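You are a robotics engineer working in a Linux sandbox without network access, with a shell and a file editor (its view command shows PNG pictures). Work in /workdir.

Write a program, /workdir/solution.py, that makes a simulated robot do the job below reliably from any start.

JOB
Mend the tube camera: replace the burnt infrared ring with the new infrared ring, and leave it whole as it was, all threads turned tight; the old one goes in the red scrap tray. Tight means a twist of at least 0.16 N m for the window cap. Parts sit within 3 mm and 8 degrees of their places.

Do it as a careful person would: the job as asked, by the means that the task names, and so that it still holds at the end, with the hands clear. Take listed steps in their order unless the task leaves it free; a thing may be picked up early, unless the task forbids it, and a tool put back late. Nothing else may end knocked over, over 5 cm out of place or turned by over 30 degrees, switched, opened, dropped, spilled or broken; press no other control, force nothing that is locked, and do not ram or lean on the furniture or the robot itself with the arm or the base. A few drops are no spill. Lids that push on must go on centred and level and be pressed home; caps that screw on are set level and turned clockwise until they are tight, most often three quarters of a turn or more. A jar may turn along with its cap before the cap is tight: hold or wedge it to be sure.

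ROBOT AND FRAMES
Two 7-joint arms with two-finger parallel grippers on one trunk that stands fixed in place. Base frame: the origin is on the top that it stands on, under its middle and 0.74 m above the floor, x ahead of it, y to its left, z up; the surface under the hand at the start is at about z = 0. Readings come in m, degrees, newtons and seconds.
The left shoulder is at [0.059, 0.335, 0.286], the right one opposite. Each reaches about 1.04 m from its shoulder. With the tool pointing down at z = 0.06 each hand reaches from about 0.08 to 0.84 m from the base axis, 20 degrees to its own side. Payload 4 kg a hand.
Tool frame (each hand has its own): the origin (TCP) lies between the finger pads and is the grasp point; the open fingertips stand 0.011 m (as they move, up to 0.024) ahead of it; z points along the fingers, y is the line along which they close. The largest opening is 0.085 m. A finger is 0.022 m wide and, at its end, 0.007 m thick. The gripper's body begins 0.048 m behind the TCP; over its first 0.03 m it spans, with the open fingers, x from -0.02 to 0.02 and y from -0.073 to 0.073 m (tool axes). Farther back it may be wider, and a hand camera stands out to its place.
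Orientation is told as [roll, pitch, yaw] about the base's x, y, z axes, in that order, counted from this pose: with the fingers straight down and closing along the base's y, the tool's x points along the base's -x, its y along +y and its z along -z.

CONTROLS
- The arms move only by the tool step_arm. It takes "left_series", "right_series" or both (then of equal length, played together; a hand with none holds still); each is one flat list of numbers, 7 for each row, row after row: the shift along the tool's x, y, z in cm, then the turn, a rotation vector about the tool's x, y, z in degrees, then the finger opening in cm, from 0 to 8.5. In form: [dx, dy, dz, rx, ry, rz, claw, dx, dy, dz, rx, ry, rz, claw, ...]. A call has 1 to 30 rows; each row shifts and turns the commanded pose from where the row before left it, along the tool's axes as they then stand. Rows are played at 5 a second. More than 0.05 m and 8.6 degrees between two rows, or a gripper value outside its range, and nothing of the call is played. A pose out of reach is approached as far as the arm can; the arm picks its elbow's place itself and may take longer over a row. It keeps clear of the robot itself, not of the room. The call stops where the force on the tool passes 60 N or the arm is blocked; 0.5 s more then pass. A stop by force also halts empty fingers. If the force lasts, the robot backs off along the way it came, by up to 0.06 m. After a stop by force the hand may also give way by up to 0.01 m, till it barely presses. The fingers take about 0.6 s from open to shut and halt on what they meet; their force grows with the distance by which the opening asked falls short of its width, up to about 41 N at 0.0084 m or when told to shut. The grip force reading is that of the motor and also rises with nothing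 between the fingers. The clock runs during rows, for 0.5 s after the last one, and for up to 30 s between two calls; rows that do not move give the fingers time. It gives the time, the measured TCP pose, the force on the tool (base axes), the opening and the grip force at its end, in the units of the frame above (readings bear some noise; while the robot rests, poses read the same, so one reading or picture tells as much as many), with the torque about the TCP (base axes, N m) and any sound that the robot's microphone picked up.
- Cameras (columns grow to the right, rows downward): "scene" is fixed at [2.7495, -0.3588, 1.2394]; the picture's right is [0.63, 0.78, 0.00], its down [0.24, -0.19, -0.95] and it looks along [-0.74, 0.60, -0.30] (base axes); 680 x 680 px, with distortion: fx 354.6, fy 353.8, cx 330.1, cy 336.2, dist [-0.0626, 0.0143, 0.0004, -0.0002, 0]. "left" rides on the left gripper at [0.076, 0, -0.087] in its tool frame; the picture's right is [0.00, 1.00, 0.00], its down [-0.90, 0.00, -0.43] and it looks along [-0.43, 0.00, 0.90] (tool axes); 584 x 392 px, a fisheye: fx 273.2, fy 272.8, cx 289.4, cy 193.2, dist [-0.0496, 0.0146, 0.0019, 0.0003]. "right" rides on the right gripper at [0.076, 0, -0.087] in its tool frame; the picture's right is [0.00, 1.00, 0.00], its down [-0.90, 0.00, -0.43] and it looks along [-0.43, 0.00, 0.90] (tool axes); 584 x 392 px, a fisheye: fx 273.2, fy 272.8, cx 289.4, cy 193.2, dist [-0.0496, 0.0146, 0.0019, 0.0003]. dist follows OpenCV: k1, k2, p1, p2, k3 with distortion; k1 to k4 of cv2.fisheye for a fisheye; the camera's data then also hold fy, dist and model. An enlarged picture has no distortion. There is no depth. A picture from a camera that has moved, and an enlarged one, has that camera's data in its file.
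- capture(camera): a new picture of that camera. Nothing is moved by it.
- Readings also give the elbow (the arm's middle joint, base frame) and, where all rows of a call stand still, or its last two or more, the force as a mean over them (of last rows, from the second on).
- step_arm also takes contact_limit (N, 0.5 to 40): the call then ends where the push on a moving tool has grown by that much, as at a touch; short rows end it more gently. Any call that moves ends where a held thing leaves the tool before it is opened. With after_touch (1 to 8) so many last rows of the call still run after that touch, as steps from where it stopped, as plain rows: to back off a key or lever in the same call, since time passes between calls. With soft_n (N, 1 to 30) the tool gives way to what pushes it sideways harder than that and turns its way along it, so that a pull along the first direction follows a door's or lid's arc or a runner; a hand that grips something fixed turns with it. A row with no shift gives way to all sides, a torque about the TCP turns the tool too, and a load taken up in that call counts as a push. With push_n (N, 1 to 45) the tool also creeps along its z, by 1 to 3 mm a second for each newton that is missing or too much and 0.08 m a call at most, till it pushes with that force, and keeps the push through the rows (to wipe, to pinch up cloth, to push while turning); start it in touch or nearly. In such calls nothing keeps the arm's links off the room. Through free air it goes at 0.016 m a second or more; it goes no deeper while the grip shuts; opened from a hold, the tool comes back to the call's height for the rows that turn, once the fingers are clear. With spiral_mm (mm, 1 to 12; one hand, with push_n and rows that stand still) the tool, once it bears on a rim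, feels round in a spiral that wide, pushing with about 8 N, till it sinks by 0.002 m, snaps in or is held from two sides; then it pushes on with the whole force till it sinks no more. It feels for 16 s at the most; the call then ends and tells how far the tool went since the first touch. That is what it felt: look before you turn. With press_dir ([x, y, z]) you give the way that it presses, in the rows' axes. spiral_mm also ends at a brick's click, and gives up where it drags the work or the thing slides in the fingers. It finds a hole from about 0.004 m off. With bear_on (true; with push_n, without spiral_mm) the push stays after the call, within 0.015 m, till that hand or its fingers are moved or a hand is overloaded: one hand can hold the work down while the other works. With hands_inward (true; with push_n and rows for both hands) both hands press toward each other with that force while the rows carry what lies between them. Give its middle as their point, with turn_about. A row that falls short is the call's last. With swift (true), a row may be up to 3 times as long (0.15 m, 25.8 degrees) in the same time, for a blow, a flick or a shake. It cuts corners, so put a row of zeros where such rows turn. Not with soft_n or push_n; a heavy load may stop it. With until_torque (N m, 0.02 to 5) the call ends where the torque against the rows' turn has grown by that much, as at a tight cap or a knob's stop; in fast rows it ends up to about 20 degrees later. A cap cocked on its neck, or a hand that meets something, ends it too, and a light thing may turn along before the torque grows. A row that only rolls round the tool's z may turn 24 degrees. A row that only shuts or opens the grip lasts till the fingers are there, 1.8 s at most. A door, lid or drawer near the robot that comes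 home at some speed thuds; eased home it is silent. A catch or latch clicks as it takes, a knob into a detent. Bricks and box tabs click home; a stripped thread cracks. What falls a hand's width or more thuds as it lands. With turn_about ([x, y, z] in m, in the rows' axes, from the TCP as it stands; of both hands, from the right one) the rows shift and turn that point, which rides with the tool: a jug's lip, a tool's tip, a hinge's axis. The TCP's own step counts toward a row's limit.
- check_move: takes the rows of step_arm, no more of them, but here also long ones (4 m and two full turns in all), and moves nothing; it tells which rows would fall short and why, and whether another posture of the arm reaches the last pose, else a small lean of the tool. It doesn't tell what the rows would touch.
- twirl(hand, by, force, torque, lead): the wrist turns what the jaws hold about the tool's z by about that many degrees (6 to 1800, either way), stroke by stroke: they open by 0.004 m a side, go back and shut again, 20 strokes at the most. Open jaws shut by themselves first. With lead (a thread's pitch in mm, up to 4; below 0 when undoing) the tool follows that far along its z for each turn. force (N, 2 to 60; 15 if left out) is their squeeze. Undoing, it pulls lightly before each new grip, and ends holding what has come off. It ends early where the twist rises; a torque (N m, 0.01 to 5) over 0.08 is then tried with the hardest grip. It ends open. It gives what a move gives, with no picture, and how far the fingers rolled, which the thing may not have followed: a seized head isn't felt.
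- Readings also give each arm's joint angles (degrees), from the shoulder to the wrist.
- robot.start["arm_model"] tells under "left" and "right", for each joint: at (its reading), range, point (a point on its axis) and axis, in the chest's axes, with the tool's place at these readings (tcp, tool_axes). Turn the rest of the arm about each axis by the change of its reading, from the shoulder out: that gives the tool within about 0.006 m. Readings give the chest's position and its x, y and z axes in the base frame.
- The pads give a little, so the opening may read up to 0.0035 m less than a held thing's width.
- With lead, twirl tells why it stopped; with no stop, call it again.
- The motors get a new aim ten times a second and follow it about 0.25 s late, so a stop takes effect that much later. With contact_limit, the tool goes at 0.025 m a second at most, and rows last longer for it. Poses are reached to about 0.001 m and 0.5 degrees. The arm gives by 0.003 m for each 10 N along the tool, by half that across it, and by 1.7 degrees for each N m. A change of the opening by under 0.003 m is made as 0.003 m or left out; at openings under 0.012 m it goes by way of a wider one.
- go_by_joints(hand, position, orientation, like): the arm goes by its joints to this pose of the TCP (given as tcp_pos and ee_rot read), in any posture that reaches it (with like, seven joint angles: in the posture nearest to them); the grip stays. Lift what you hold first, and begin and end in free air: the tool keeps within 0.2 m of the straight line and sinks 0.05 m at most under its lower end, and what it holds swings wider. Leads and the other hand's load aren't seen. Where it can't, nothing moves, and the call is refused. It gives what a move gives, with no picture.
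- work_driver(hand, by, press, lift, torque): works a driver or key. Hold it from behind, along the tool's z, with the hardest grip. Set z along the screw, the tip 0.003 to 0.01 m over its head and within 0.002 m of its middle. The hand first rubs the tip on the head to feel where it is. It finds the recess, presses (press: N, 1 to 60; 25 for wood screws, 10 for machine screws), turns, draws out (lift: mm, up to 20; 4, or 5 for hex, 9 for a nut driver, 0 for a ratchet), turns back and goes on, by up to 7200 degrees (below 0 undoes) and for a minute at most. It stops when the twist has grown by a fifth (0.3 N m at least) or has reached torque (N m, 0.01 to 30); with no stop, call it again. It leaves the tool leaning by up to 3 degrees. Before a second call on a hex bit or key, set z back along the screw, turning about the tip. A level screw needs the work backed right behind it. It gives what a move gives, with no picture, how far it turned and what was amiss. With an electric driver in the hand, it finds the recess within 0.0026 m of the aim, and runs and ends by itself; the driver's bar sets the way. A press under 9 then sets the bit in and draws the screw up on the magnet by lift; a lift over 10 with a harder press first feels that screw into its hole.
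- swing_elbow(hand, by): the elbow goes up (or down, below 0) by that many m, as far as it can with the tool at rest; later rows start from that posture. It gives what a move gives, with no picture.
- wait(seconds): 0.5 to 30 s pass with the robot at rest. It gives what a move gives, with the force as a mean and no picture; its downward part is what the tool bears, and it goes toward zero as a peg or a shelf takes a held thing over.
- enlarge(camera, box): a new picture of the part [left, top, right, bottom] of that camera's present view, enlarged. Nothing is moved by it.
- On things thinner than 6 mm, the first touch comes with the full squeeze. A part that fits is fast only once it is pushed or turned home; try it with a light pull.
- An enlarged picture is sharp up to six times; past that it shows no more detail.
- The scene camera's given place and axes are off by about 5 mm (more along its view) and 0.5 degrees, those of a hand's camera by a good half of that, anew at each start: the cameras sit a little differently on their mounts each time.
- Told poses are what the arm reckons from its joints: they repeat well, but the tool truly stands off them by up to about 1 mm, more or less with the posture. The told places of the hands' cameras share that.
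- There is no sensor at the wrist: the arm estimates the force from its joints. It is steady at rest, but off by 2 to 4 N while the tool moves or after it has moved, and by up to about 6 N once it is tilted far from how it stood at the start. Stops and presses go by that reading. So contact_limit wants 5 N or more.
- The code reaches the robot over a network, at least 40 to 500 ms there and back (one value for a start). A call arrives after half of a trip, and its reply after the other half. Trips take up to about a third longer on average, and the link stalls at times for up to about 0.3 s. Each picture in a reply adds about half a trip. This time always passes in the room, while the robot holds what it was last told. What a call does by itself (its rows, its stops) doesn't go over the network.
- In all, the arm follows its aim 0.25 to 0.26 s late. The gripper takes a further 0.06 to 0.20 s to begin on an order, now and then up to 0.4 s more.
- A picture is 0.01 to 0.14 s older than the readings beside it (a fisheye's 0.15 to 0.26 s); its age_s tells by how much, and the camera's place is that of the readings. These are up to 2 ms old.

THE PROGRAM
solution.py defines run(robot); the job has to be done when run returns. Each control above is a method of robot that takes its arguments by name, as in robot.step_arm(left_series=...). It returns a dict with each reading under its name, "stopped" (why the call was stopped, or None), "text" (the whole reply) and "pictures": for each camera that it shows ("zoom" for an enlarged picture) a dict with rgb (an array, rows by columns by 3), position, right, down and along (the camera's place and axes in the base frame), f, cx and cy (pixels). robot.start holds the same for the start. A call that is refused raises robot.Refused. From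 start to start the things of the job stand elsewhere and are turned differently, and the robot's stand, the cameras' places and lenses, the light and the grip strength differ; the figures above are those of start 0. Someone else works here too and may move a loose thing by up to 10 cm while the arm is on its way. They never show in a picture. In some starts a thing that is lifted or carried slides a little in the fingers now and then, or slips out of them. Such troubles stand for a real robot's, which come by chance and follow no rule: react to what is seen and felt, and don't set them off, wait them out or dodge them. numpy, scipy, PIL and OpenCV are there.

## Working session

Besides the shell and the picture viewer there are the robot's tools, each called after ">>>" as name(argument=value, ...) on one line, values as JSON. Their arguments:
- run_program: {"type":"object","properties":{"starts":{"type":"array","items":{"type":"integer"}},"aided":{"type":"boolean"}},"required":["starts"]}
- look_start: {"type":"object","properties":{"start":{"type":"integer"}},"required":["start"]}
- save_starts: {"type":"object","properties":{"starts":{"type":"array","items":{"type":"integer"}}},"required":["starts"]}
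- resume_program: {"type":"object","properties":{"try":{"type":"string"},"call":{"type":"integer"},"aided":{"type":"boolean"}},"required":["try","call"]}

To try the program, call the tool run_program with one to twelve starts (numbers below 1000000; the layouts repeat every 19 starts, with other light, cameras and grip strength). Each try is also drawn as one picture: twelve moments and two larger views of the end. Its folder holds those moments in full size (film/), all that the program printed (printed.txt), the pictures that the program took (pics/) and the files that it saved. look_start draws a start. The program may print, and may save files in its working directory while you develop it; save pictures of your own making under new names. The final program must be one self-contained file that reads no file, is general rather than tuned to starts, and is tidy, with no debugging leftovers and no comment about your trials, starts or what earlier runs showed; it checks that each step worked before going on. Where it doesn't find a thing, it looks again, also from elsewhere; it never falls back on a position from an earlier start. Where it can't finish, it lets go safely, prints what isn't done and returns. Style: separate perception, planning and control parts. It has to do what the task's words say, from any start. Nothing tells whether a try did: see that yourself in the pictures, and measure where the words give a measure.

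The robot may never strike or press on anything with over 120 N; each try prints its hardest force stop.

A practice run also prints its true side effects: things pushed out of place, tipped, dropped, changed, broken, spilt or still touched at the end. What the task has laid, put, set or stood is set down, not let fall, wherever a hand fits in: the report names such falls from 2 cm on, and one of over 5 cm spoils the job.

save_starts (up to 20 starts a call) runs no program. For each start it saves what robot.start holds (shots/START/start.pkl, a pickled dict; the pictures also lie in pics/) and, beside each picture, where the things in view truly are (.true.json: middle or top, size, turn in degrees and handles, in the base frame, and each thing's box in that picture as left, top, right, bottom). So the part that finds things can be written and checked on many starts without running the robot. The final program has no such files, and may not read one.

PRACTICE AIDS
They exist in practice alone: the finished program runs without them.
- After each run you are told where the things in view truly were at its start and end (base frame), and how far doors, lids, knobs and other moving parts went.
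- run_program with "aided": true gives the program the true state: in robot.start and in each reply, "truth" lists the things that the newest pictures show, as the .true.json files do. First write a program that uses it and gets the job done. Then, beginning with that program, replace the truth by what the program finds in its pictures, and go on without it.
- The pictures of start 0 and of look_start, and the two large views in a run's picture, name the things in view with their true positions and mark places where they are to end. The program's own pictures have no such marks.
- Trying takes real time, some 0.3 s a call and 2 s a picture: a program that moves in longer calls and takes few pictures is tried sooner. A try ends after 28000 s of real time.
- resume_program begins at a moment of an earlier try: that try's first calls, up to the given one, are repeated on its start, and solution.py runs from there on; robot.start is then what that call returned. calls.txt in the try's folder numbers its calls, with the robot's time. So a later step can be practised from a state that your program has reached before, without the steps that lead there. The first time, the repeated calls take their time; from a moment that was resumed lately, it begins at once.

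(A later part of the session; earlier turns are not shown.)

View /tmp/ma.png

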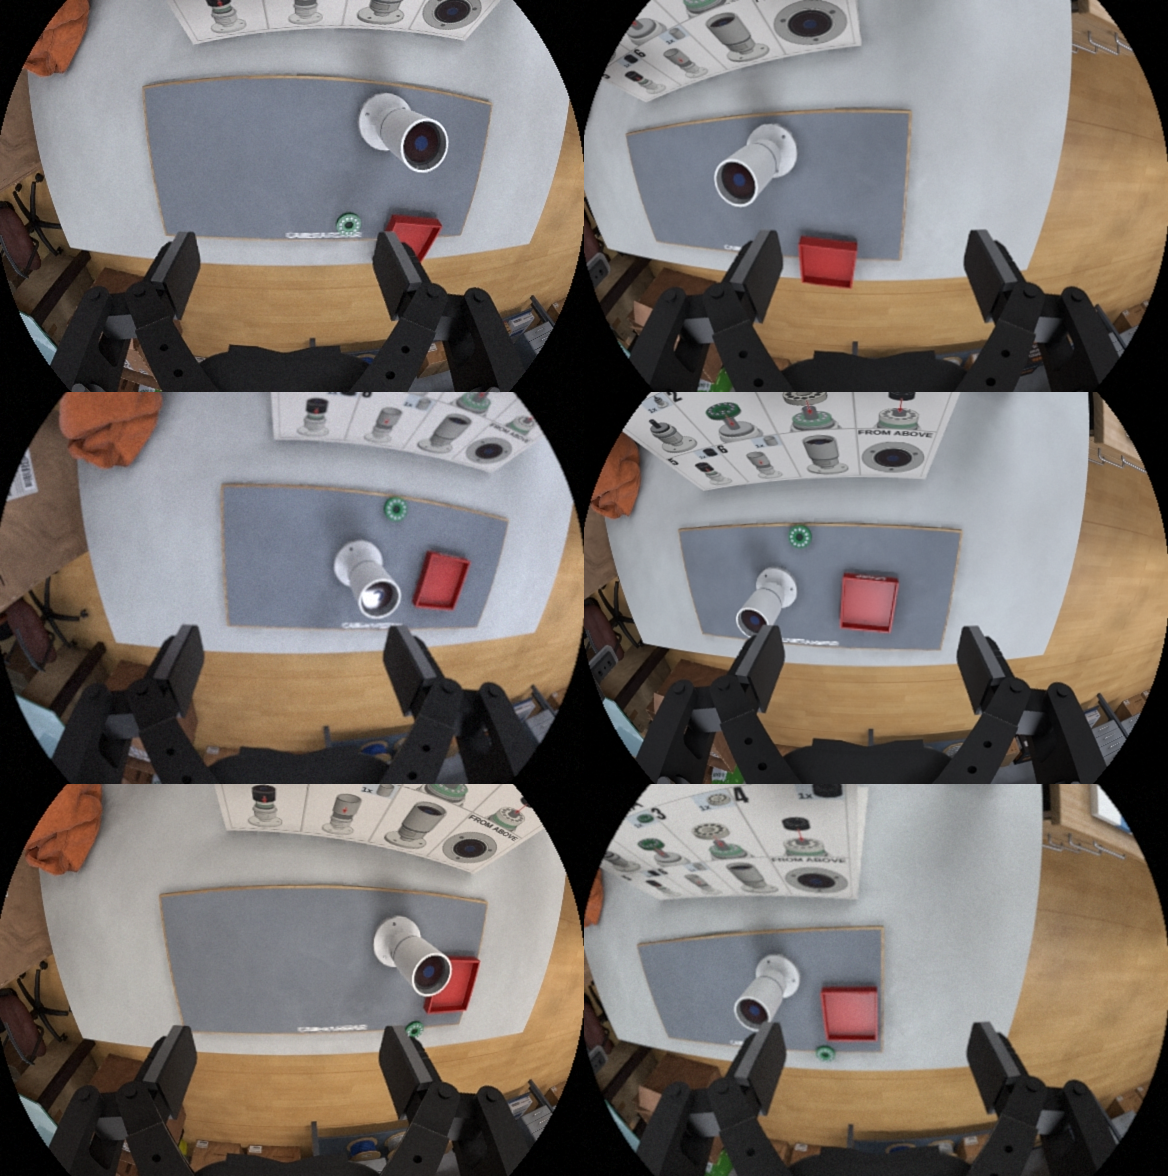

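```bash
mkdir -p /workdir/dev; cd /workdir; cat > dev/base.py <<'EOF'
import numpy as np, cv2, pickle
from scipy.spatial.transform import Rotation as Rot
R0=np.diag([-1.,1.,-1.])
def rpy(r,p,y): return Rot.from_euler('xyz',[r,p,y],degrees=True).as_matrix()@R0
class Arm:
    def __init__(s,robot,side):
        s.robot=robot; s.side=side; s.last=robot.start; s.claw=8.5
        s.sync()
        if s.last[side+'_grip_width']<0.08: s.claw=s.last[side+'_grip_width']*100
    def sync(s):
        s.p=np.array(s.last[s.side+'_tcp_pos']); s.R=rpy(*s.last[s.side+'_ee_rot'])
    def rows(s,p,R,step=0.04,turn=8,claw=None):
        d=np.array(p)-s.p; rv=Rot.from_matrix(s.R.T@R).as_rotvec(degrees=True)
        n=max(1,int(np.ceil(max(np.linalg.norm(d)/step,np.linalg.norm(rv)/turn))))
        out=[]; Rc=s.R
        for i in range(n):
            out.append(list(Rc.T@d/n*100)+list(rv/n)+[s.claw if claw is None else claw])
            Rc=Rc@Rot.from_rotvec(rv/n,degrees=True).as_matrix()
        return out
    def play(s,rows,**k):
        for i in range(0,len(rows),30):
            s.last=s.robot.step_arm(**{s.side+'_series':[float(v) for r in rows[i:i+30] for v in r]},**k)
            s.claw=rows[min(i+29,len(rows)-1)][6]
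            if s.last['stopped']: break
        s.sync(); return s.last
    def go(s,p,R=None,step=0.04,turn=8,claw=None,**k):
        if R is None: R=s.R
        r=s.play(s.rows(p,R,step,turn,claw),**k); s.show('go '+str(np.round(p,4))); return r
    def grip(s,w,n=4):
        r=s.play([[0,0,0,0,0,0,w]]*n); s.show('grip %.2f'%w); return r
    def show(s,tag):
        L=s.last; g=lambda k:L.get(s.side+'_'+k)
        print(tag,'t',L['time'],'p',g('tcp_pos'),'r',g('ee_rot'),'F',g('ft_force'),'T',g('ft_torque'),'w',g('grip_width'),'gf',g('grasp_force'),'j',g('joint angles'),'stop',L['stopped'])
def truth(robot,name):
    for t in robot.start['truth']:
        if t['name']==name and 'centre' in t: return t
EOF
cat dev/base.py > solution.py; cat >> solution.py <<'EOF'
def run(robot):
    print(robot.start['truth'])
    r=robot.enlarge(camera='scene',box=[85,350,205,470]); print(r['text']); print({k:v for k,v in r['pictures']['zoom'].items() if k!='rgb'})
    a=Arm(robot,'right'); b=Arm(robot,'left')
    b.go([0.40,0.40,0.32]); print(b.last['text']); print(b.last['pictures'].keys())
    a.go([0.45,-0.03,0.33],rpy(0,0,-90)); a.go([0.45,-0.03,0.33],rpy(0,0,-179))
    a.go([0.44,-0.02,0.28],rpy(0,-25,-179))
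    r=robot.capture(camera='right'); print(r['text'])
    for box in ([120,40,460,260],[130,40,300,160],[280,40,450,160],[130,140,300,260],[280,140,450,260]):
        r=robot.enlarge(camera='right',box=box); print({k:v for k,v in r['pictures']['zoom'].items() if k!='rgb'},r['pictures']['zoom']['rgb'].shape)
EOF
```

```text
(no output)
```

>>> run_program(starts=[0], aided=true)

```text
start 0: the program ran to its end; ended at 11 s after 11 calls; force stops 0; side effects: none; picture: runs/002_start0/film.png
truly, at the start (base frame, m): tube camera middle [0.441, 0.063, 0.067], turned 104.0 degrees; new infrared ring middle [0.613, 0.021, 0.015], turned 139.0 degrees; window cap middle [0.441, 0.063, 0.111], turned 104.0 degrees; sun shade middle [0.441, 0.063, 0.111], turned 104.0 degrees; red scrap tray top [0.654, 0.136, 0.013], turned 82.0 degrees; grey job board middle [0.516, -0.016, 0.005], turned 89.0 degrees; tube camera leaflet middle [0.21, -0.014, 0.133], turned 95.0 degrees; red scrap tray middle [0.655, 0.136, 0.02], turned 82.0 degrees
truly, at the end (base frame, m): tube camera middle [0.441, 0.063, 0.067], turned 104.0 degrees; new infrared ring middle [0.613, 0.021, 0.015], turned 139.0 degrees; window cap middle [0.441, 0.063, 0.111], turned 104.0 degrees; sun shade middle [0.441, 0.063, 0.111], turned 104.0 degrees; red scrap tray top [0.654, 0.136, 0.013], turned 82.0 degrees; grey job board middle [0.516, -0.016, 0.005], turned 89.0 degrees; tube camera leaflet middle [0.21, -0.014, 0.133], turned 95.0 degrees; red scrap tray middle [0.655, 0.136, 0.02], turned 82.0 degrees
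 0.0]
left_grip_width: 0.0853
left_grasp_force: 0.0
left_joint angles: [-67.3, 15.5, -69.4, 96.6, 14.6, 78.1, 175.6]
left_elbow: [0.0919, 0.432, 0.6929]
right_tcp_pos: [0.4534, -0.0793, 0.3023]
right_ee_rot: [0.0, -0.1, -0.1]
right_ft_force: [0.1, 0.0, -0.3]
right_ft_torque: [0.0, 0.01, 0.01]
right_grip_width: 0.0853
right_grasp_force: 0.0
right_joint angles: [18.7, 23.7, -21.1, 79.1, 8.6, 78.7, 140.0]
right_elbow: [0.2199, -0.2821, 0.6721]
left joints allow a turn about the tool's z of: [50.0, -360.0]
chest position: [0.0, -0.0001, 0.2859]
chest axes: [[1.0, 0.0, 0.0], [0.0, 1.0, 0.0], [0.0, 0.0, 1.0]]
dict_keys([])
go [ 0.45 -0.03  0.33] t 5.4 p [0.4499, -0.0299, 0.3294] r [-0.3, -0.1, -90.3] F [1.5, 0.1, -0.3] T [0.11, 0.19, 0.01] w 0.0853 gf 0.2 j [34.9, 25.5, -4.1, 69.4, 1.7, 85.3, 50.9] stop None
go [ 0.45 -0.03  0.33] t 8.4 p [0.4498, -0.03, 0.3309] r [-0.2, 0.3, -178.8] F [1.3, 0.1, 0.5] T [-0.04, 0.12, 0.03] w 0.0853 gf 0.1 j [46.6, 24.9, 15.2, 70.6, -6.3, 85.0, -31.1] stop None
go [ 0.44 -0.02  0.28] t 9.8 p [0.4406, -0.0206, 0.2806] r [0.0, -25.1, -178.7] F [1.7, 1.0, 0.4] T [-0.05, 0.32, 0.09] w 0.0853 gf 0.1 j [35.9, 43.0, 10.9, 53.3, -18.5, 106.8, -26.9] stop None
taken
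{'position': array([ 0.547 , -0.0174,  0.3269]), 'right': array([ 2.180e-02, -9.998e-01, -3.000e-04]), 'down': array([-0.6362, -0.0141,  0.7714]), 'along': array([-0.7713, -0.0166, -0.6364]), 'f': 337.1, 'cx': 290.4, 'cy': 373.7, 'age_s': 0.202} (584, 584, 3)
{'position': array([ 0.5469, -0.0174,  0.327 ]), 'right': array([ 2.170e-02, -9.998e-01, -5.000e-04]), 'down': array([-0.6365, -0.0141,  0.7711]), 'along': array([-0.771 , -0.0164, -0.6367]), 'f': 699.3, 'cx': 552.9, 'cy': 600.8, 'age_s': 0.219} (584, 584, 3)
{'position': array([ 0.5469, -0.0174,  0.3271]), 'right': array([ 2.170e-02, -9.998e-01, -5.000e-04]), 'down': array([-0.6368, -0.0142,  0.7709]), 'along': array([-0.7709, -0.0164, -0.6369]), 'f': 696.4, 'cx': 27.2, 'cy': 600.2, 'age_s': 0.226} (584, 584, 3)
{'position': array([ 0.5469, -0.0174,  0.3272]), 'right': array([ 2.160e-02, -9.998e-01, -6.000e-04]), 'down': array([-0.6369, -0.0142,  0.7708]), 'along': array([-0.7707, -0.0163, -0.6371]), 'f': 797.4, 'cx': 552.1, 'cy': 267.3, 'age_s': 0.21} (584, 584, 3)
{'position': array([ 0.5469, -0.0174,  0.3272]), 'right': array([ 2.170e-02, -9.998e-01, -6.000e-04]), 'down': array([-0.6371, -0.0143,  0.7707]), 'along': array([-0.7706, -0.0163, -0.6372]), 'f': 794.8, 'cx': 28.0, 'cy': 267.2, 'age_s': 0.227} (584, 584, 3)
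```

```bash
cd /workdir; ls runs/002_start0 runs/002_start0/pics; head -c 2500 runs/002_start0/printed.txt; cat runs/002_start0/calls.txt; python3 -c "
import cv2,glob,numpy as np
f=sorted(glob.glob('runs/002_start0/pics/*zoom*.png')); print(f)
im=[cv2.resize(cv2.imread(x),(584,584)) for x in f]
im=[im[0]]+[i[::-1,::-1] for i in im[1:]]
cv2.imwrite('/tmp/a.png',np.hstack(im[:2]))
cv2.imwrite('/tmp/b.png',np.vstack([np.hstack([im[5],im[4]]),np.hstack([im[3],im[2]])]))
"
```

```text
runs/002_start0:
calls.txt
film
film.png
pics
printed.txt
solution.py

runs/002_start0/pics:
000_left.json
000_left.png
000_right.json
000_right.png
000_scene.json
000_scene.png
001_zoom.json
001_zoom.png
007_right.json
007_right.png
008_zoom.json
008_zoom.png
009_zoom.json
009_zoom.png
010_zoom.json
010_zoom.png
011_zoom.json
011_zoom.png
013_zoom.json
013_zoom.png
[{'name': 'tube camera', 'centre': [0.441, 0.063, 0.067], 'size': [0.086, 0.086, 0.116], 'yaw': 104.0, 'tilt': 0, 'foot_top_z': [0.009, 0.125]}, {'name': 'new infrared ring', 'centre': [0.613, 0.021, 0.015], 'size': [0.041, 0.041, 0.011], 'yaw': 139.0, 'tilt': 0, 'foot_top_z': [0.009, 0.02]}, {'name': 'window cap', 'centre': [0.441, 0.063, 0.111], 'size': [0.052, 0.052, 0.043], 'yaw': 104.0, 'tilt': 0, 'foot_top_z': [0.089, 0.132]}, {'name': 'sun shade', 'centre': [0.441, 0.063, 0.111], 'size': [0.059, 0.059, 0.064], 'yaw': 104.0, 'tilt': 0, 'foot_top_z': [0.079, 0.143]}, {'name': 'red scrap tray', 'top': [0.654, 0.136, 0.013], 'size': [0.092, 0.102], 'yaw': 82.0}, {'name': 'grey job board', 'centre': [0.516, -0.016, 0.005], 'size': [0.58, 0.27, 0.009], 'yaw': 89.0, 'tilt': 0, 'foot_top_z': [0.0, 0.009]}, {'name': 'tube camera leaflet', 'centre': [0.21, -0.014, 0.133], 'size': [0.42, 0.193, 0.265], 'yaw': 95.0, 'tilt': 0, 'foot_top_z':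 [0.0, 0.265]}, {'name': 'red scrap tray', 'centre': [0.655, 0.136, 0.02], 'size': [0.1, 0.11, 0.022], 'yaw': 82.0, 'tilt': 8, 'foot_top_z': [0.0, 0.039]}]
5.32 times; it has an f, cx and cy of its own
{'position': array([ 2.7495, -0.3588,  1.2394]), 'right': array([0.6299, 0.7767, 0.    ]), 'down': array([ 0.2365, -0.1918, -0.9525]), 'along': array([-0.7398,  0.6   , -0.3045]), 'f': 1886.8, 'cx': 1350.8, 'cy': -66.4, 'age_s': 0.093}
go [0.4  0.4  0.32] t 2.5 p [0.3997, 0.4002, 0.3208] r [-0.2, -0.1, -0.1] F [0.6, -1.2, 1.0] T [0.17, -0.07, 0.0] w 0.0853 gf 0.0 j [-67.3, 15.5, -69.4, 96.6, 14.6, 78.1, 175.6] stop None
time: 2.5
left_tcp_pos: [0.3997, 0.4002, 0.3208]
left_ee_rot: [-0.2, -0.1, -0.1]
left_ft_force: [0.6, -1.2, 1.0]
left_ft_torque: [0.17, -0.07, 0.0]
left_grip_width: 0.0853
left_grasp_force: 0.0
left_joint angles: [-67.3, 15.5, -69.4, 96.6, 14.6, 78.1, 175.6]
left_elbow: [0.0919, 0.432, 0.6929]
right_tcp_pos: [0.4534, -0.0793, 0.3023]
right_ee_rot: [0.0, -0.1, -0.1]
right_ft_force: [0.1, 0.0, -0.3]
right_ft_torque: [0.0, 0.01, 0.01]
right_grip_width: 0.0853
right_grasp_force: 0.0
right_joint angles: [18.7, 23.7, -21.1, 79.1, 8.6, 78.7, 140.0]
right_elbow: [0.2199, -0.2821, 0.6721]
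left joints allow a turn about the tool's z of: [50.0, -360.0]
chest position: [0.0, -0.0001, 0.2859]
chest axes: [[1.0, 0.0, 0.0], [0.0, 1.0, 0.0], [0.0, 0.0, 1.0]]
dict_keys([])
go [ 0.45 -0.03  0.33] t 5.4 p [0.4499, -0.0299, 0.3294] r [-0.3, -0.1, -90.3] F [1.5, 0.1, -0.3] T [0.11, 0.19, 0.01] w 0.0853 gf 0.2 j [34.9, 25.5, -4.1, 691 0.1 s enlarge
2 2.5 s step_arm
3 5.4 s step_arm
4 8.4 s step_arm
5 9.8 s step_arm
6 9.9 s capture
7 10.1 s enlarge
8 10.2 s enlarge
9 10.4 s enlarge
10 10.5 s enlarge
11 10.7 s enlarge
['runs/002_start0/pics/001_zoom.png', 'runs/002_start0/pics/008_zoom.png', 'runs/002_start0/pics/009_zoom.png', 'runs/002_start0/pics/010_zoom.png', 'runs/002_start0/pics/011_zoom.png', 'runs/002_start0/pics/013_zoom.png']
```

View /tmp/a.png

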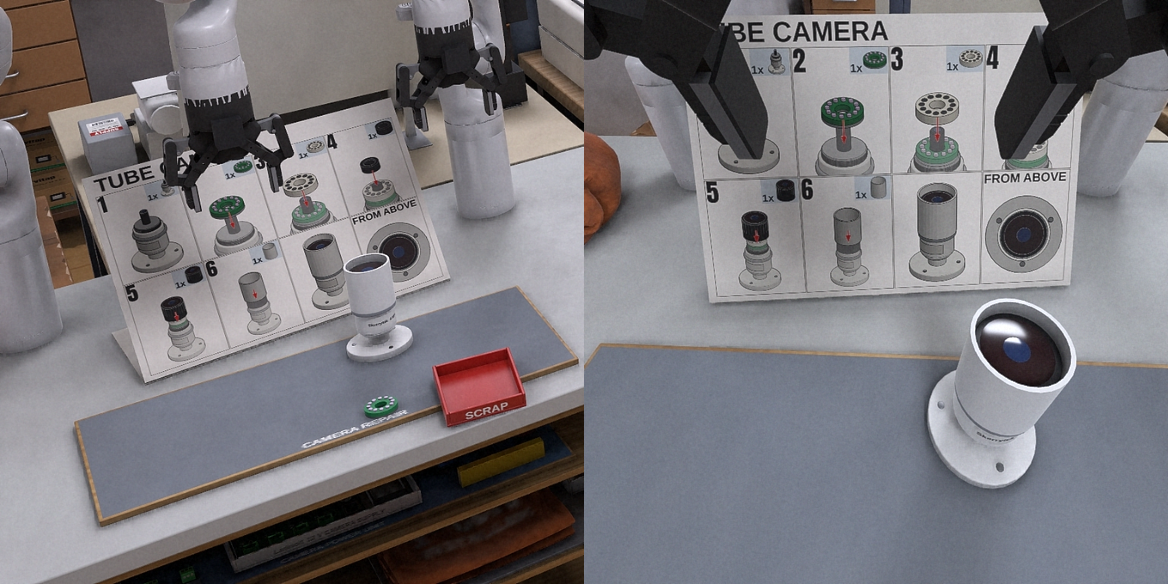

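View /tmp/b.png

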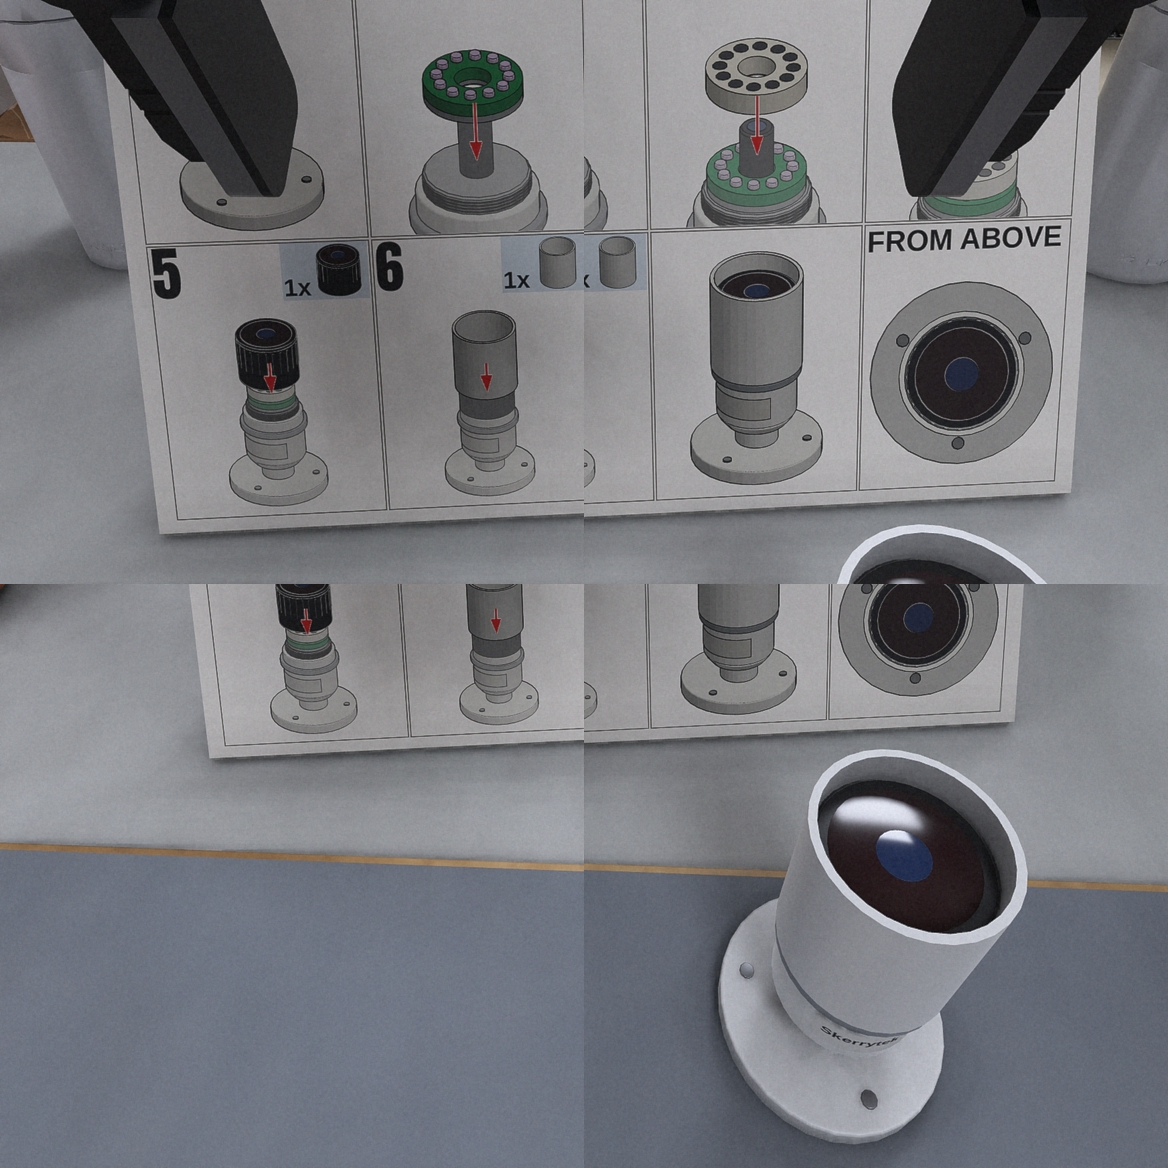

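```bash
cd /workdir; cat dev/base.py > solution.py; cat >> solution.py <<'EOF'
def run(robot):
    c=np.array(truth(robot,'tube camera')['centre'])
    a=Arm(robot,'right'); b=Arm(robot,'left')
    b.go([0.40,0.40,0.32])
    a.go([0.45,-0.03,0.33],rpy(0,0,-90)); a.go([0.45,-0.03,0.33],rpy(0,0,-179))
    for y in (-0.14,0.12):
        a.go([0.33,y,0.32],rpy(0,-25,-179))
        r=robot.enlarge(camera='right',box=[190,90,390,290])
    a.go([0.45,-0.03,0.33],rpy(0,0,-179)); a.go([0.45,-0.03,0.33],rpy(0,0,-90)); a.go([c[0],c[1],0.25],rpy(0,0,0))
    a.go([c[0],c[1],0.18]); robot.capture(camera='right')
    a.go([c[0],c[1],0.135],step=0.02); robot.capture(camera='right')
    a.grip(5.6)
    for i in range(6):
        a.go(a.p+[0,0,0.004]); r=robot.wait(seconds=0.5); print(r['right_ft_force'])
    r=robot.enlarge(camera='scene',box=[120,350,230,460]); print(r['truth'])
    a.go(a.p+[0,0,0.06],step=0.01)
    r=robot.enlarge(camera='scene',box=[120,350,230,460]); print(r['truth'])
EOF
```

```text
(no output)
```

>>> run_program(starts=[0], aided=true)

```text
start 0: the program ran to its end; ended at 40 s after 30 calls; force stops 0; side effects: tube shade is still touched; picture: runs/003_start0/film.png
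truly, at the start (base frame, m): tube camera middle [0.441, 0.063, 0.067], turned 104.0 degrees; new infrared ring middle [0.613, 0.021, 0.015], turned 139.0 degrees; window cap middle [0.441, 0.063, 0.111], turned 104.0 degrees; sun shade middle [0.441, 0.063, 0.111], turned 104.0 degrees; red scrap tray top [0.654, 0.136, 0.013], turned 82.0 degrees; grey job board middle [0.516, -0.016, 0.005], turned 89.0 degrees; tube camera leaflet middle [0.21, -0.014, 0.133], turned 95.0 degrees; red scrap tray middle [0.655, 0.136, 0.02], turned 82.0 degrees
truly, at the end (base frame, m): tube camera middle [0.441, 0.063, 0.15], turned 103.0 degrees; new infrared ring middle [0.613, 0.021, 0.015], turned 139.0 degrees; window cap middle [0.441, 0.063, 0.194], turned 103.0 degrees; sun shade middle [0.441, 0.063, 0.194], turned 103.0 degrees; red scrap tray top [0.654, 0.136, 0.013], turned 82.0 degrees; grey job board middle [0.516, -0.016, 0.005], turned 89.0 degrees; tube camera leaflet middle [0.21, -0.014, 0.133], turned 95.0 degrees; red scrap tray middle [0.655, 0.136, 0.02], turned 82.0 degrees
.25, -0.01] w 0.058 gf 17.8 j [34.7, 41.1, -20.2, 77.2, 14.6, 64.1, 123.4] stop None
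[2.5, 0.4, -6.8]
[{'name': 'tube camera', 'centre': [0.44, 0.063, 0.091], 'size': [0.086, 0.086, 0.116], 'yaw': 103.0, 'tilt': 0, 'foot_top_z': [0.032, 0.149]}, {'name': 'new infrared ring', 'centre': [0.613, 0.021, 0.015], 'size': [0.041, 0.041, 0.011], 'yaw': 139.0, 'tilt': 0, 'foot_top_z': [0.009, 0.02]}, {'name': 'window cap', 'centre': [0.44, 0.063, 0.134], 'size': [0.052, 0.052, 0.043], 'yaw': 103.0, 'tilt': 0, 'foot_top_z': [0.113, 0.156]}, {'name': 'sun shade', 'centre': [0.44, 0.063, 0.135], 'size': [0.059, 0.059, 0.064], 'yaw': 103.0, 'tilt': 0, 'foot_top_z': [0.103, 0.167]}, {'name': 'red scrap tray', 'top': [0.654, 0.136, 0.013], 'size': [0.092, 0.102], 'yaw': 82.0}, {'name': 'grey job board', 'centre': [0.516, -0.016, 0.005], 'size': [0.58, 0.27, 0.009], 'yaw': 89.0, 'tilt': 0, 'foot_top_z': [0.0, 0.009]}, {'name': 'tube camera leaflet', 'centre': [0.21, -0.014, 0.133], 'size': [0.42, 0.193, 0.265], 'yaw': 95.0, 'tilt': 0, 'foot_top_z': [0.0, 0.265]}, {'name': 'red scrap tray', 'centre': [0.655, 0.136, 0.02], 'size': [0.1, 0.11, 0.022], 'yaw': 82.0, 'tilt': 8, 'foot_top_z': [0.0, 0.039]}]
go [0.4404 0.0631 0.2194] t 40.1 p [0.4411, 0.0624, 0.2191] r [0.1, 0.0, 0.0] F [1.1, 0.6, -7.2] T [-0.02, 0.04, 0.05] w 0.058 gf 18.3 j [34.3, 38.0, -21.4, 71.4, 13.6, 73.0, 124.5] stop None
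[{'name': 'tube camera', 'centre': [0.441, 0.063, 0.15], 'size': [0.086, 0.086, 0.116], 'yaw': 103.0, 'tilt': 0, 'foot_top_z': [0.092, 0.209]}, {'name': 'new infrared ring', 'centre': [0.613, 0.021, 0.015], 'size': [0.041, 0.041, 0.011], 'yaw': 139.0, 'tilt': 0, 'foot_top_z': [0.009, 0.02]}, {'name': 'window cap', 'centre': [0.441, 0.063, 0.194], 'size': [0.052, 0.052, 0.043], 'yaw': 103.0, 'tilt': 0, 'foot_top_z': [0.172, 0.216]}, {'name': 'sun shade', 'centre': [0.441, 0.063, 0.195], 'size': [0.059, 0.059, 0.064], 'yaw': 103.0, 'tilt': 0, 'foot_top_z': [0.162, 0.227]}, {'name': 'red scrap tray', 'top': [0.654, 0.136, 0.013], 'size': [0.092, 0.102], 'yaw': 82.0}, {'name': 'grey job board', 'centre': [0.516, -0.016, 0.005], 'size': [0.58, 0.27, 0.009], 'yaw': 89.0, 'tilt': 0, 'foot_top_z': [0.0, 0.009]}, {'name': 'tube camera leaflet', 'centre': [0.21, -0.014, 0.133], 'size': [0.42, 0.193, 0.265], 'yaw': 95.0, 'tilt': 0, 'foot_top_z': [0.0, 0.265]}, {'name': 'red scrap tray', 'centre': [0.655, 0.136, 0.02], 'size': [0.1, 0.11, 0.022], 'yaw': 82.0, 'tilt': 8, 'foot_top_z': [0.0, 0.039]}]
```

```bash
cd /workdir; cat > dev/mont.py <<'EOF'
import cv2,glob,sys,numpy as np
# usage: mont.py out cols size files...
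out=sys.argv[1]; cols=int(sys.argv[2]); sz=int(sys.argv[3]); fs=sys.argv[4:]
ims=[]
for f in fs:
    im=cv2.imread(f); s=sz/max(im.shape[:2]); im=cv2.resize(im,None,fx=s,fy=s,interpolation=cv2.INTER_AREA if s<1 else cv2.INTER_CUBIC)
    c=np.zeros((sz,sz,3),np.uint8); c[:im.shape[0],:im.shape[1]]=im[:sz,:sz]
    cv2.putText(c,'/'.join(f.split('/')[-3::2])[:40],(3,12),0,0.4,(0,255,255),1); ims.append(c)
while len(ims)%cols: ims.append(np.zeros_like(ims[0]))
cv2.imwrite(out,np.vstack([np.hstack(ims[i:i+cols]) for i in range(0,len(ims),cols)]))
EOF
cut -c1-170 runs/003_start0/printed.txt | tail -22; python3 dev/mont.py /tmp/a.png 3 500 $(ls runs/003_start0/pics/*.png | grep -v 000_)
```

```text
go [0.33 0.12 0.32] t 12.9 p [0.3311, 0.1198, 0.3186] r [0.1, -25.3, -179.0] F [1.6, 2.2, 0.1] T [-0.19, 0.22, 0.2] w 0.0853 gf 0.0 j [51.6, 43.8, 9.4, 44.6, -24.8, 109.8
go [ 0.45 -0.03  0.33] t 15.4 p [0.449, -0.0292, 0.3297] r [0.2, -0.1, -178.9] F [2.6, 1.1, 0.8] T [-0.1, 0.31, 0.06] w 0.0853 gf 0.1 j [47.0, 25.3, 15.7, 70.2, -6.5, 85.
go [ 0.45 -0.03  0.33] t 18.4 p [0.4503, -0.0302, 0.3294] r [0.2, 0.0, -90.3] F [1.9, 0.5, 1.5] T [0.09, 0.27, -0.04] w 0.0853 gf 0.1 j [36.1, 25.1, -2.2, 70.1, 1.0, 84.7
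go [0.441 0.063 0.25 ] t 22.1 p [0.4405, 0.0623, 0.2501] r [0.0, 0.0, -0.1] F [1.8, 0.8, 0.5] T [-0.07, 0.29, 0.07] w 0.0853 gf 0.0 j [34.4, 36.7, -21.8, 67.8, 13.1, 77.8
go [0.441 0.063 0.18 ] t 23.1 p [0.4411, 0.0637, 0.1806] r [0.0, 0.0, -0.1] F [1.9, 0.8, 0.0] T [-0.13, 0.15, 0.11] w 0.0853 gf 0.0 j [35.0, 40.0, -19.9, 74.9, 13.7, 67.4
go [0.441 0.063 0.135] t 24.5 p [0.4408, 0.0625, 0.1347] r [0.0, 0.0, 0.0] F [1.9, 0.7, 0.5] T [-0.06, 0.28, 0.02] w 0.0853 gf 0.1 j [34.9, 42.8, -19.5, 79.0, 15.1, 60.8,
grip 5.60 t 26.6 p [0.4406, 0.0634, 0.1352] r [0.0, 0.0, 0.0] F [2.1, 2.0, 1.0] T [-0.15, 0.23, 0.06] w 0.0583 gf 19.1 j [35.1, 42.8, -19.5, 78.8, 15.1, 61.0, 122.9] stop
go [0.4406 0.0634 0.1392] t 27.4 p [0.4404, 0.0625, 0.1363] r [0.0, 0.1, -0.1] F [1.2, -0.3, -5.4] T [0.04, 0.17, 0.03] w 0.0583 gf 18.3 j [34.9, 42.7, -19.6, 78.8, 15.0,
[1.1, -0.2, -6.0]
go [0.4404 0.0625 0.1403] t 29.4 p [0.4403, 0.0631, 0.1437] r [0.1, 0.0, 0.0] F [1.7, 0.1, -6.5] T [0.01, 0.22, -0.04] w 0.0583 gf 18.5 j [34.8, 42.1, -19.8, 78.4, 14.9, 
[1.5, -0.3, -6.7]
go [0.4403 0.0631 0.1477] t 31.3 p [0.4406, 0.0631, 0.1479] r [0.1, 0.0, 0.0] F [1.7, 0.9, -6.2] T [-0.14, 0.21, -0.02] w 0.058 gf 18.8 j [34.8, 41.9, -19.9, 78.1, 14.8, 
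[1.8, 0.9, -6.1]
go [0.4406 0.0631 0.1519] t 33.2 p [0.4404, 0.063, 0.1514] r [0.1, 0.0, 0.0] F [1.8, 1.1, -7.2] T [-0.19, 0.23, -0.01] w 0.058 gf 18.0 j [34.8, 41.6, -20.0, 77.8, 14.7, 6
[1.8, 1.1, -7.5]
go [0.4404 0.063  0.1554] t 35.1 p [0.4405, 0.0633, 0.1554] r [0.1, 0.0, 0.0] F [1.7, 1.3, -6.8] T [-0.16, 0.19, -0.05] w 0.058 gf 18.5 j [34.7, 41.4, -20.1, 77.4, 14.6, 
[1.5, 0.7, -6.7]
go [0.4405 0.0633 0.1594] t 37.0 p [0.4404, 0.0631, 0.1594] r [0.1, 0.0, 0.0] F [2.1, 0.3, -6.8] T [0.0, 0.25, -0.01] w 0.058 gf 17.8 j [34.7, 41.1, -20.2, 77.2, 14.6, 64
[2.5, 0.4, -6.8]
[{'name': 'tube camera', 'centre': [0.44, 0.063, 0.091], 'size': [0.086, 0.086, 0.116], 'yaw': 103.0, 'tilt': 0, 'foot_top_z': [0.032, 0.149]}, {'name': 'new infrared rin
go [0.4404 0.0631 0.2194] t 40.1 p [0.4411, 0.0624, 0.2191] r [0.1, 0.0, 0.0] F [1.1, 0.6, -7.2] T [-0.02, 0.04, 0.05] w 0.058 gf 18.3 j [34.3, 38.0, -21.4, 71.4, 13.6, 7
[{'name': 'tube camera', 'centre': [0.441, 0.063, 0.15], 'size': [0.086, 0.086, 0.116], 'yaw': 103.0, 'tilt': 0, 'foot_top_z': [0.092, 0.209]}, {'name': 'new infrared rin
```

View /tmp/a.png

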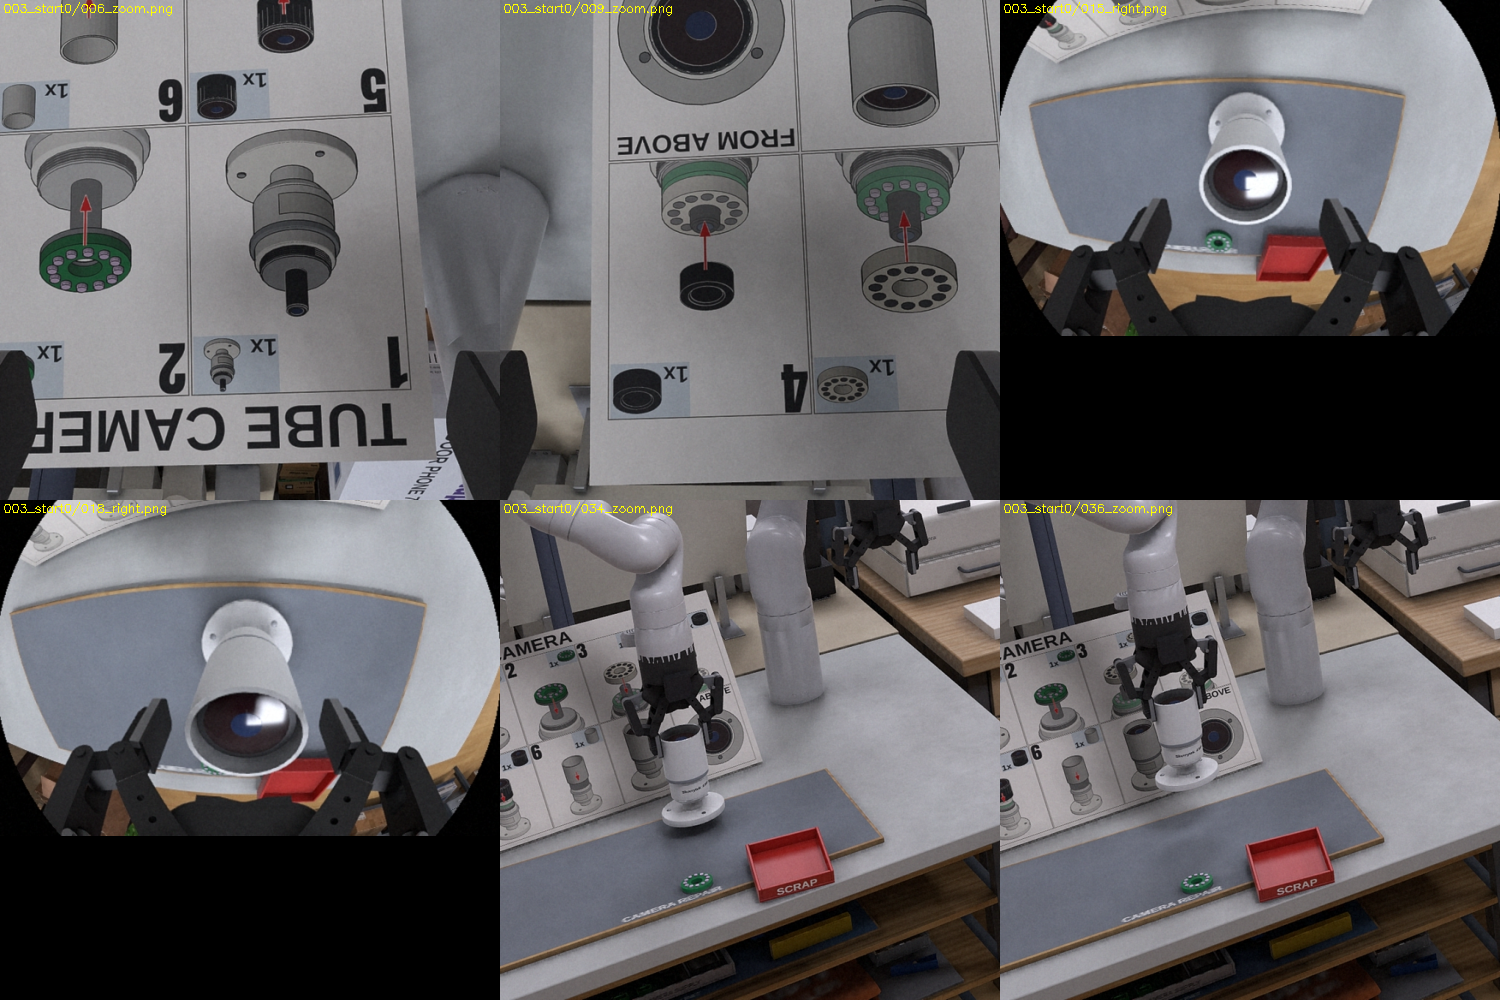

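```bash
cd /workdir; cat >> dev/base.py <<'EOF'
def side(az,tilt):
    a,t=np.radians([az,tilt]); z=np.array([np.cos(a)*np.cos(t),np.sin(a)*np.cos(t),-np.sin(t)]); x=np.array([np.cos(a)*np.sin(t),np.sin(a)*np.sin(t),np.cos(t)])
    return np.c_[x,np.cross(z,x),z]
def tr(r):
    for t in r.get('truth',[]):
        if 'centre' in t and t['name'] not in('grey job board','tube camera leaflet','red scrap tray'): print('     ',t['name'],t['centre'],t['size'],t['yaw'],t['tilt'],t['foot_top_z'])
def zoom_at(robot,cam,pic,P,half):
    d=np.array(P)-pic['position']; x,y,z=d@pic['right'],d@pic['down'],d@pic['along']
    if cam=='scene': u,v=pic['cx']+pic['f']*x/z,pic['cy']+pic['f']*y/z; 
    else:
        r=np.hypot(x,y); th=np.arctan2(r,z); u,v=pic['cx']+pic['f']*th*x/r,pic['cy']+pic['f']*th*y/r
    H,W=pic['rgb'].shape[:2]
    return robot.enlarge(camera=cam,box=[int(max(0,u-half)),int(max(0,v-half)),int(min(W,u+half)),int(min(H,v+half))])
EOF
cat dev/base.py > solution.py; cat >> solution.py <<'EOF'
def run(robot):
    c=np.array(truth(robot,'tube camera')['centre']); sc=robot.start['pictures']['scene']
    a=Arm(robot,'right'); b=Arm(robot,'left')
    H=side(90,8); g=np.array([c[0],c[1]-0.004,0.056])
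    a.go([c[0],c[1]-0.2,0.28],rpy(0,0,-90))
    a.go(g+[0,-0.12,0.08],H); a.go(g+[0,-0.08,0.005],H); robot.capture(camera='right')
    a.go(g,H,step=0.02); a.grip(0,5); robot.capture(camera='right')
    b.go([c[0],c[1],0.25],rpy(0,0,-90)); b.go([c[0],c[1],0.14],step=0.02); print(b.last['text'])
    zoom_at(robot,'scene',sc,c+[0,0,0.03],45); robot.capture(camera='left'); robot.capture(camera='right')
    b.grip(0,5)
    for i in range(10):
        b.go(b.p+[0,0,0.004]); print('    holder',b.last['right_ft_force'],b.last['right_tcp_pos'])
    tr(zoom_at(robot,'scene',sc,c+[0,0,0.03],45))
    b.go(b.p+[0,0,0.04],step=0.01)
    tr(robot.capture(camera='right'))
EOF
```

```text
(no output)
```

>>> run_program(starts=[3], aided=true)

```text
start 3: the program ran to its end; ended at 31 s after 26 calls; force stops 0; side effects: tube base is still touched; picture: runs/004_start3/film.png
truly, at the start (base frame, m): tube camera middle [0.552, -0.047, 0.067], turned 38.0 degrees; new infrared ring middle [0.536, 0.107, 0.015], turned 73.0 degrees; window cap middle [0.552, -0.047, 0.111], turned 38.0 degrees; sun shade middle [0.552, -0.047, 0.111], turned 38.0 degrees; red scrap tray top [0.545, 0.198, 0.013], turned 90.0 degrees; red scrap tray middle [0.545, 0.198, 0.02], turned 90.0 degrees; tube camera leaflet middle [0.218, -0.019, 0.133], turned 90.0 degrees; grey job board middle [0.515, -0.03, 0.005], turned 90.0 degrees
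truly, at the end (base frame, m): tube camera middle [0.552, -0.048, 0.067], turned 37.0 degrees; new infrared ring middle [0.536, 0.107, 0.015], turned 73.0 degrees; window cap middle [0.552, -0.048, 0.111], turned 37.0 degrees; sun shade middle [0.552, -0.048, 0.111], turned 37.0 degrees; red scrap tray top [0.545, 0.198, 0.013], turned 90.0 degrees; grey job board middle [0.515, -0.03, 0.005], turned 90.0 degrees; red scrap tray middle [0.545, 0.198, 0.02], turned 90.0 degrees; tube camera leaflet middle [0.218, -0.019, 0.133], turned 90.0 degrees
, 59.3, 94.9, 117.6, 175.6] stop None
    holder [0.9, -0.2, 1.2] [0.5521, -0.0506, 0.0567]
go [ 0.5366 -0.025   0.2139] t 23.5 p [0.5363, -0.0244, 0.2141] r [0.3, -0.3, -70.5] F [-0.9, -1.4, -0.8] T [0.31, -0.1, -0.11] w 0.0 gf 28.4 j [14.4, 79.2, -116.4, 59.1, 94.6, 117.8, 175.7] stop None
    holder [1.5, -1.1, 1.6] [0.5521, -0.0506, 0.0567]
go [ 0.5363 -0.0244  0.2181] t 24.4 p [0.5355, -0.0251, 0.2175] r [0.5, -0.7, -70.5] F [-0.1, -0.5, -0.8] T [0.06, -0.05, -0.1] w 0.0 gf 28.6 j [14.3, 78.9, -116.5, 59.4, 94.3, 117.7, 175.4] stop None
    holder [1.9, -0.3, 1.0] [0.5521, -0.0506, 0.0567]
go [ 0.5355 -0.0251  0.2215] t 25.2 p [0.5355, -0.025, 0.2176] r [0.5, -0.7, -70.5] F [0.0, -0.6, -0.7] T [0.08, -0.01, -0.1] w 0.0 gf 29.4 j [14.3, 78.9, -116.5, 59.4, 94.3, 117.7, 175.4] stop None
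    holder [1.4, 0.2, 0.8] [0.5521, -0.0506, 0.0567]
go [ 0.5355 -0.025   0.2216] t 26.1 p [0.5351, -0.0241, 0.2222] r [0.5, -0.7, -70.5] F [0.5, -0.1, -0.8] T [-0.01, 0.04, -0.06] w 0.0 gf 29.1 j [14.3, 78.4, -116.5, 59.2, 94.0, 117.9, 175.4] stop None
    holder [1.1, -0.2, 1.1] [0.5521, -0.0506, 0.0567]
go [ 0.5351 -0.0241  0.2262] t 27.6 p [0.5357, -0.0248, 0.2254] r [0.4, -0.7, -70.0] F [0.1, 0.6, -0.4] T [-0.19, 0.0, 0.03] w 0.0 gf 29.1 j [14.5, 78.0, -116.4, 58.5, 93.9, 117.9, 175.3] stop None
    holder [2.0, -0.2, 0.9] [0.5521, -0.0506, 0.0567]
go [ 0.5357 -0.0248  0.2294] t 28.6 p [0.5351, -0.0246, 0.2296] r [0.5, -0.7, -70.0] F [-0.7, 0.2, -1.3] T [-0.06, -0.12, -0.04] w 0.0 gf 28.1 j [14.6, 77.5, -116.3, 58.1, 93.6, 118.1, 175.4] stop None
    holder [1.5, 0.3, 0.9] [0.5521, -0.0507, 0.0567]
      tube camera [0.552, -0.048, 0.067] [0.086, 0.086, 0.116] 37.0 0 [0.009, 0.125]
      new infrared ring [0.536, 0.107, 0.015] [0.041, 0.041, 0.011] 73.0 0 [0.009, 0.02]
      window cap [0.552, -0.048, 0.111] [0.052, 0.052, 0.043] 37.0 0 [0.089, 0.132]
      sun shade [0.552, -0.048, 0.111] [0.059, 0.059, 0.064] 37.0 0 [0.079, 0.143]
go [ 0.5351 -0.0246  0.2696] t 30.3 p [0.5336, -0.0244, 0.2296] r [0.5, -0.7, -70.0] F [-0.4, 1.0, -0.9] T [-0.05, -0.17, -0.08] w 0.0 gf 29.1 j [14.5, 77.6, -116.4, 58.6, 93.4, 118.2, 175.1] stop None
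      tube camera [0.552, -0.048, 0.067] [0.086, 0.086, 0.116] 37.0 0 [0.009, 0.125]
      new infrared ring [0.536, 0.107, 0.015] [0.041, 0.041, 0.011] 73.0 0 [0.009, 0.02]
      window cap [0.552, -0.048, 0.111] [0.052, 0.052, 0.043] 37.0 0 [0.089, 0.132]
      sun shade [0.552, -0.048, 0.111] [0.059, 0.059, 0.064] 37.0 0 [0.079, 0.143]
```

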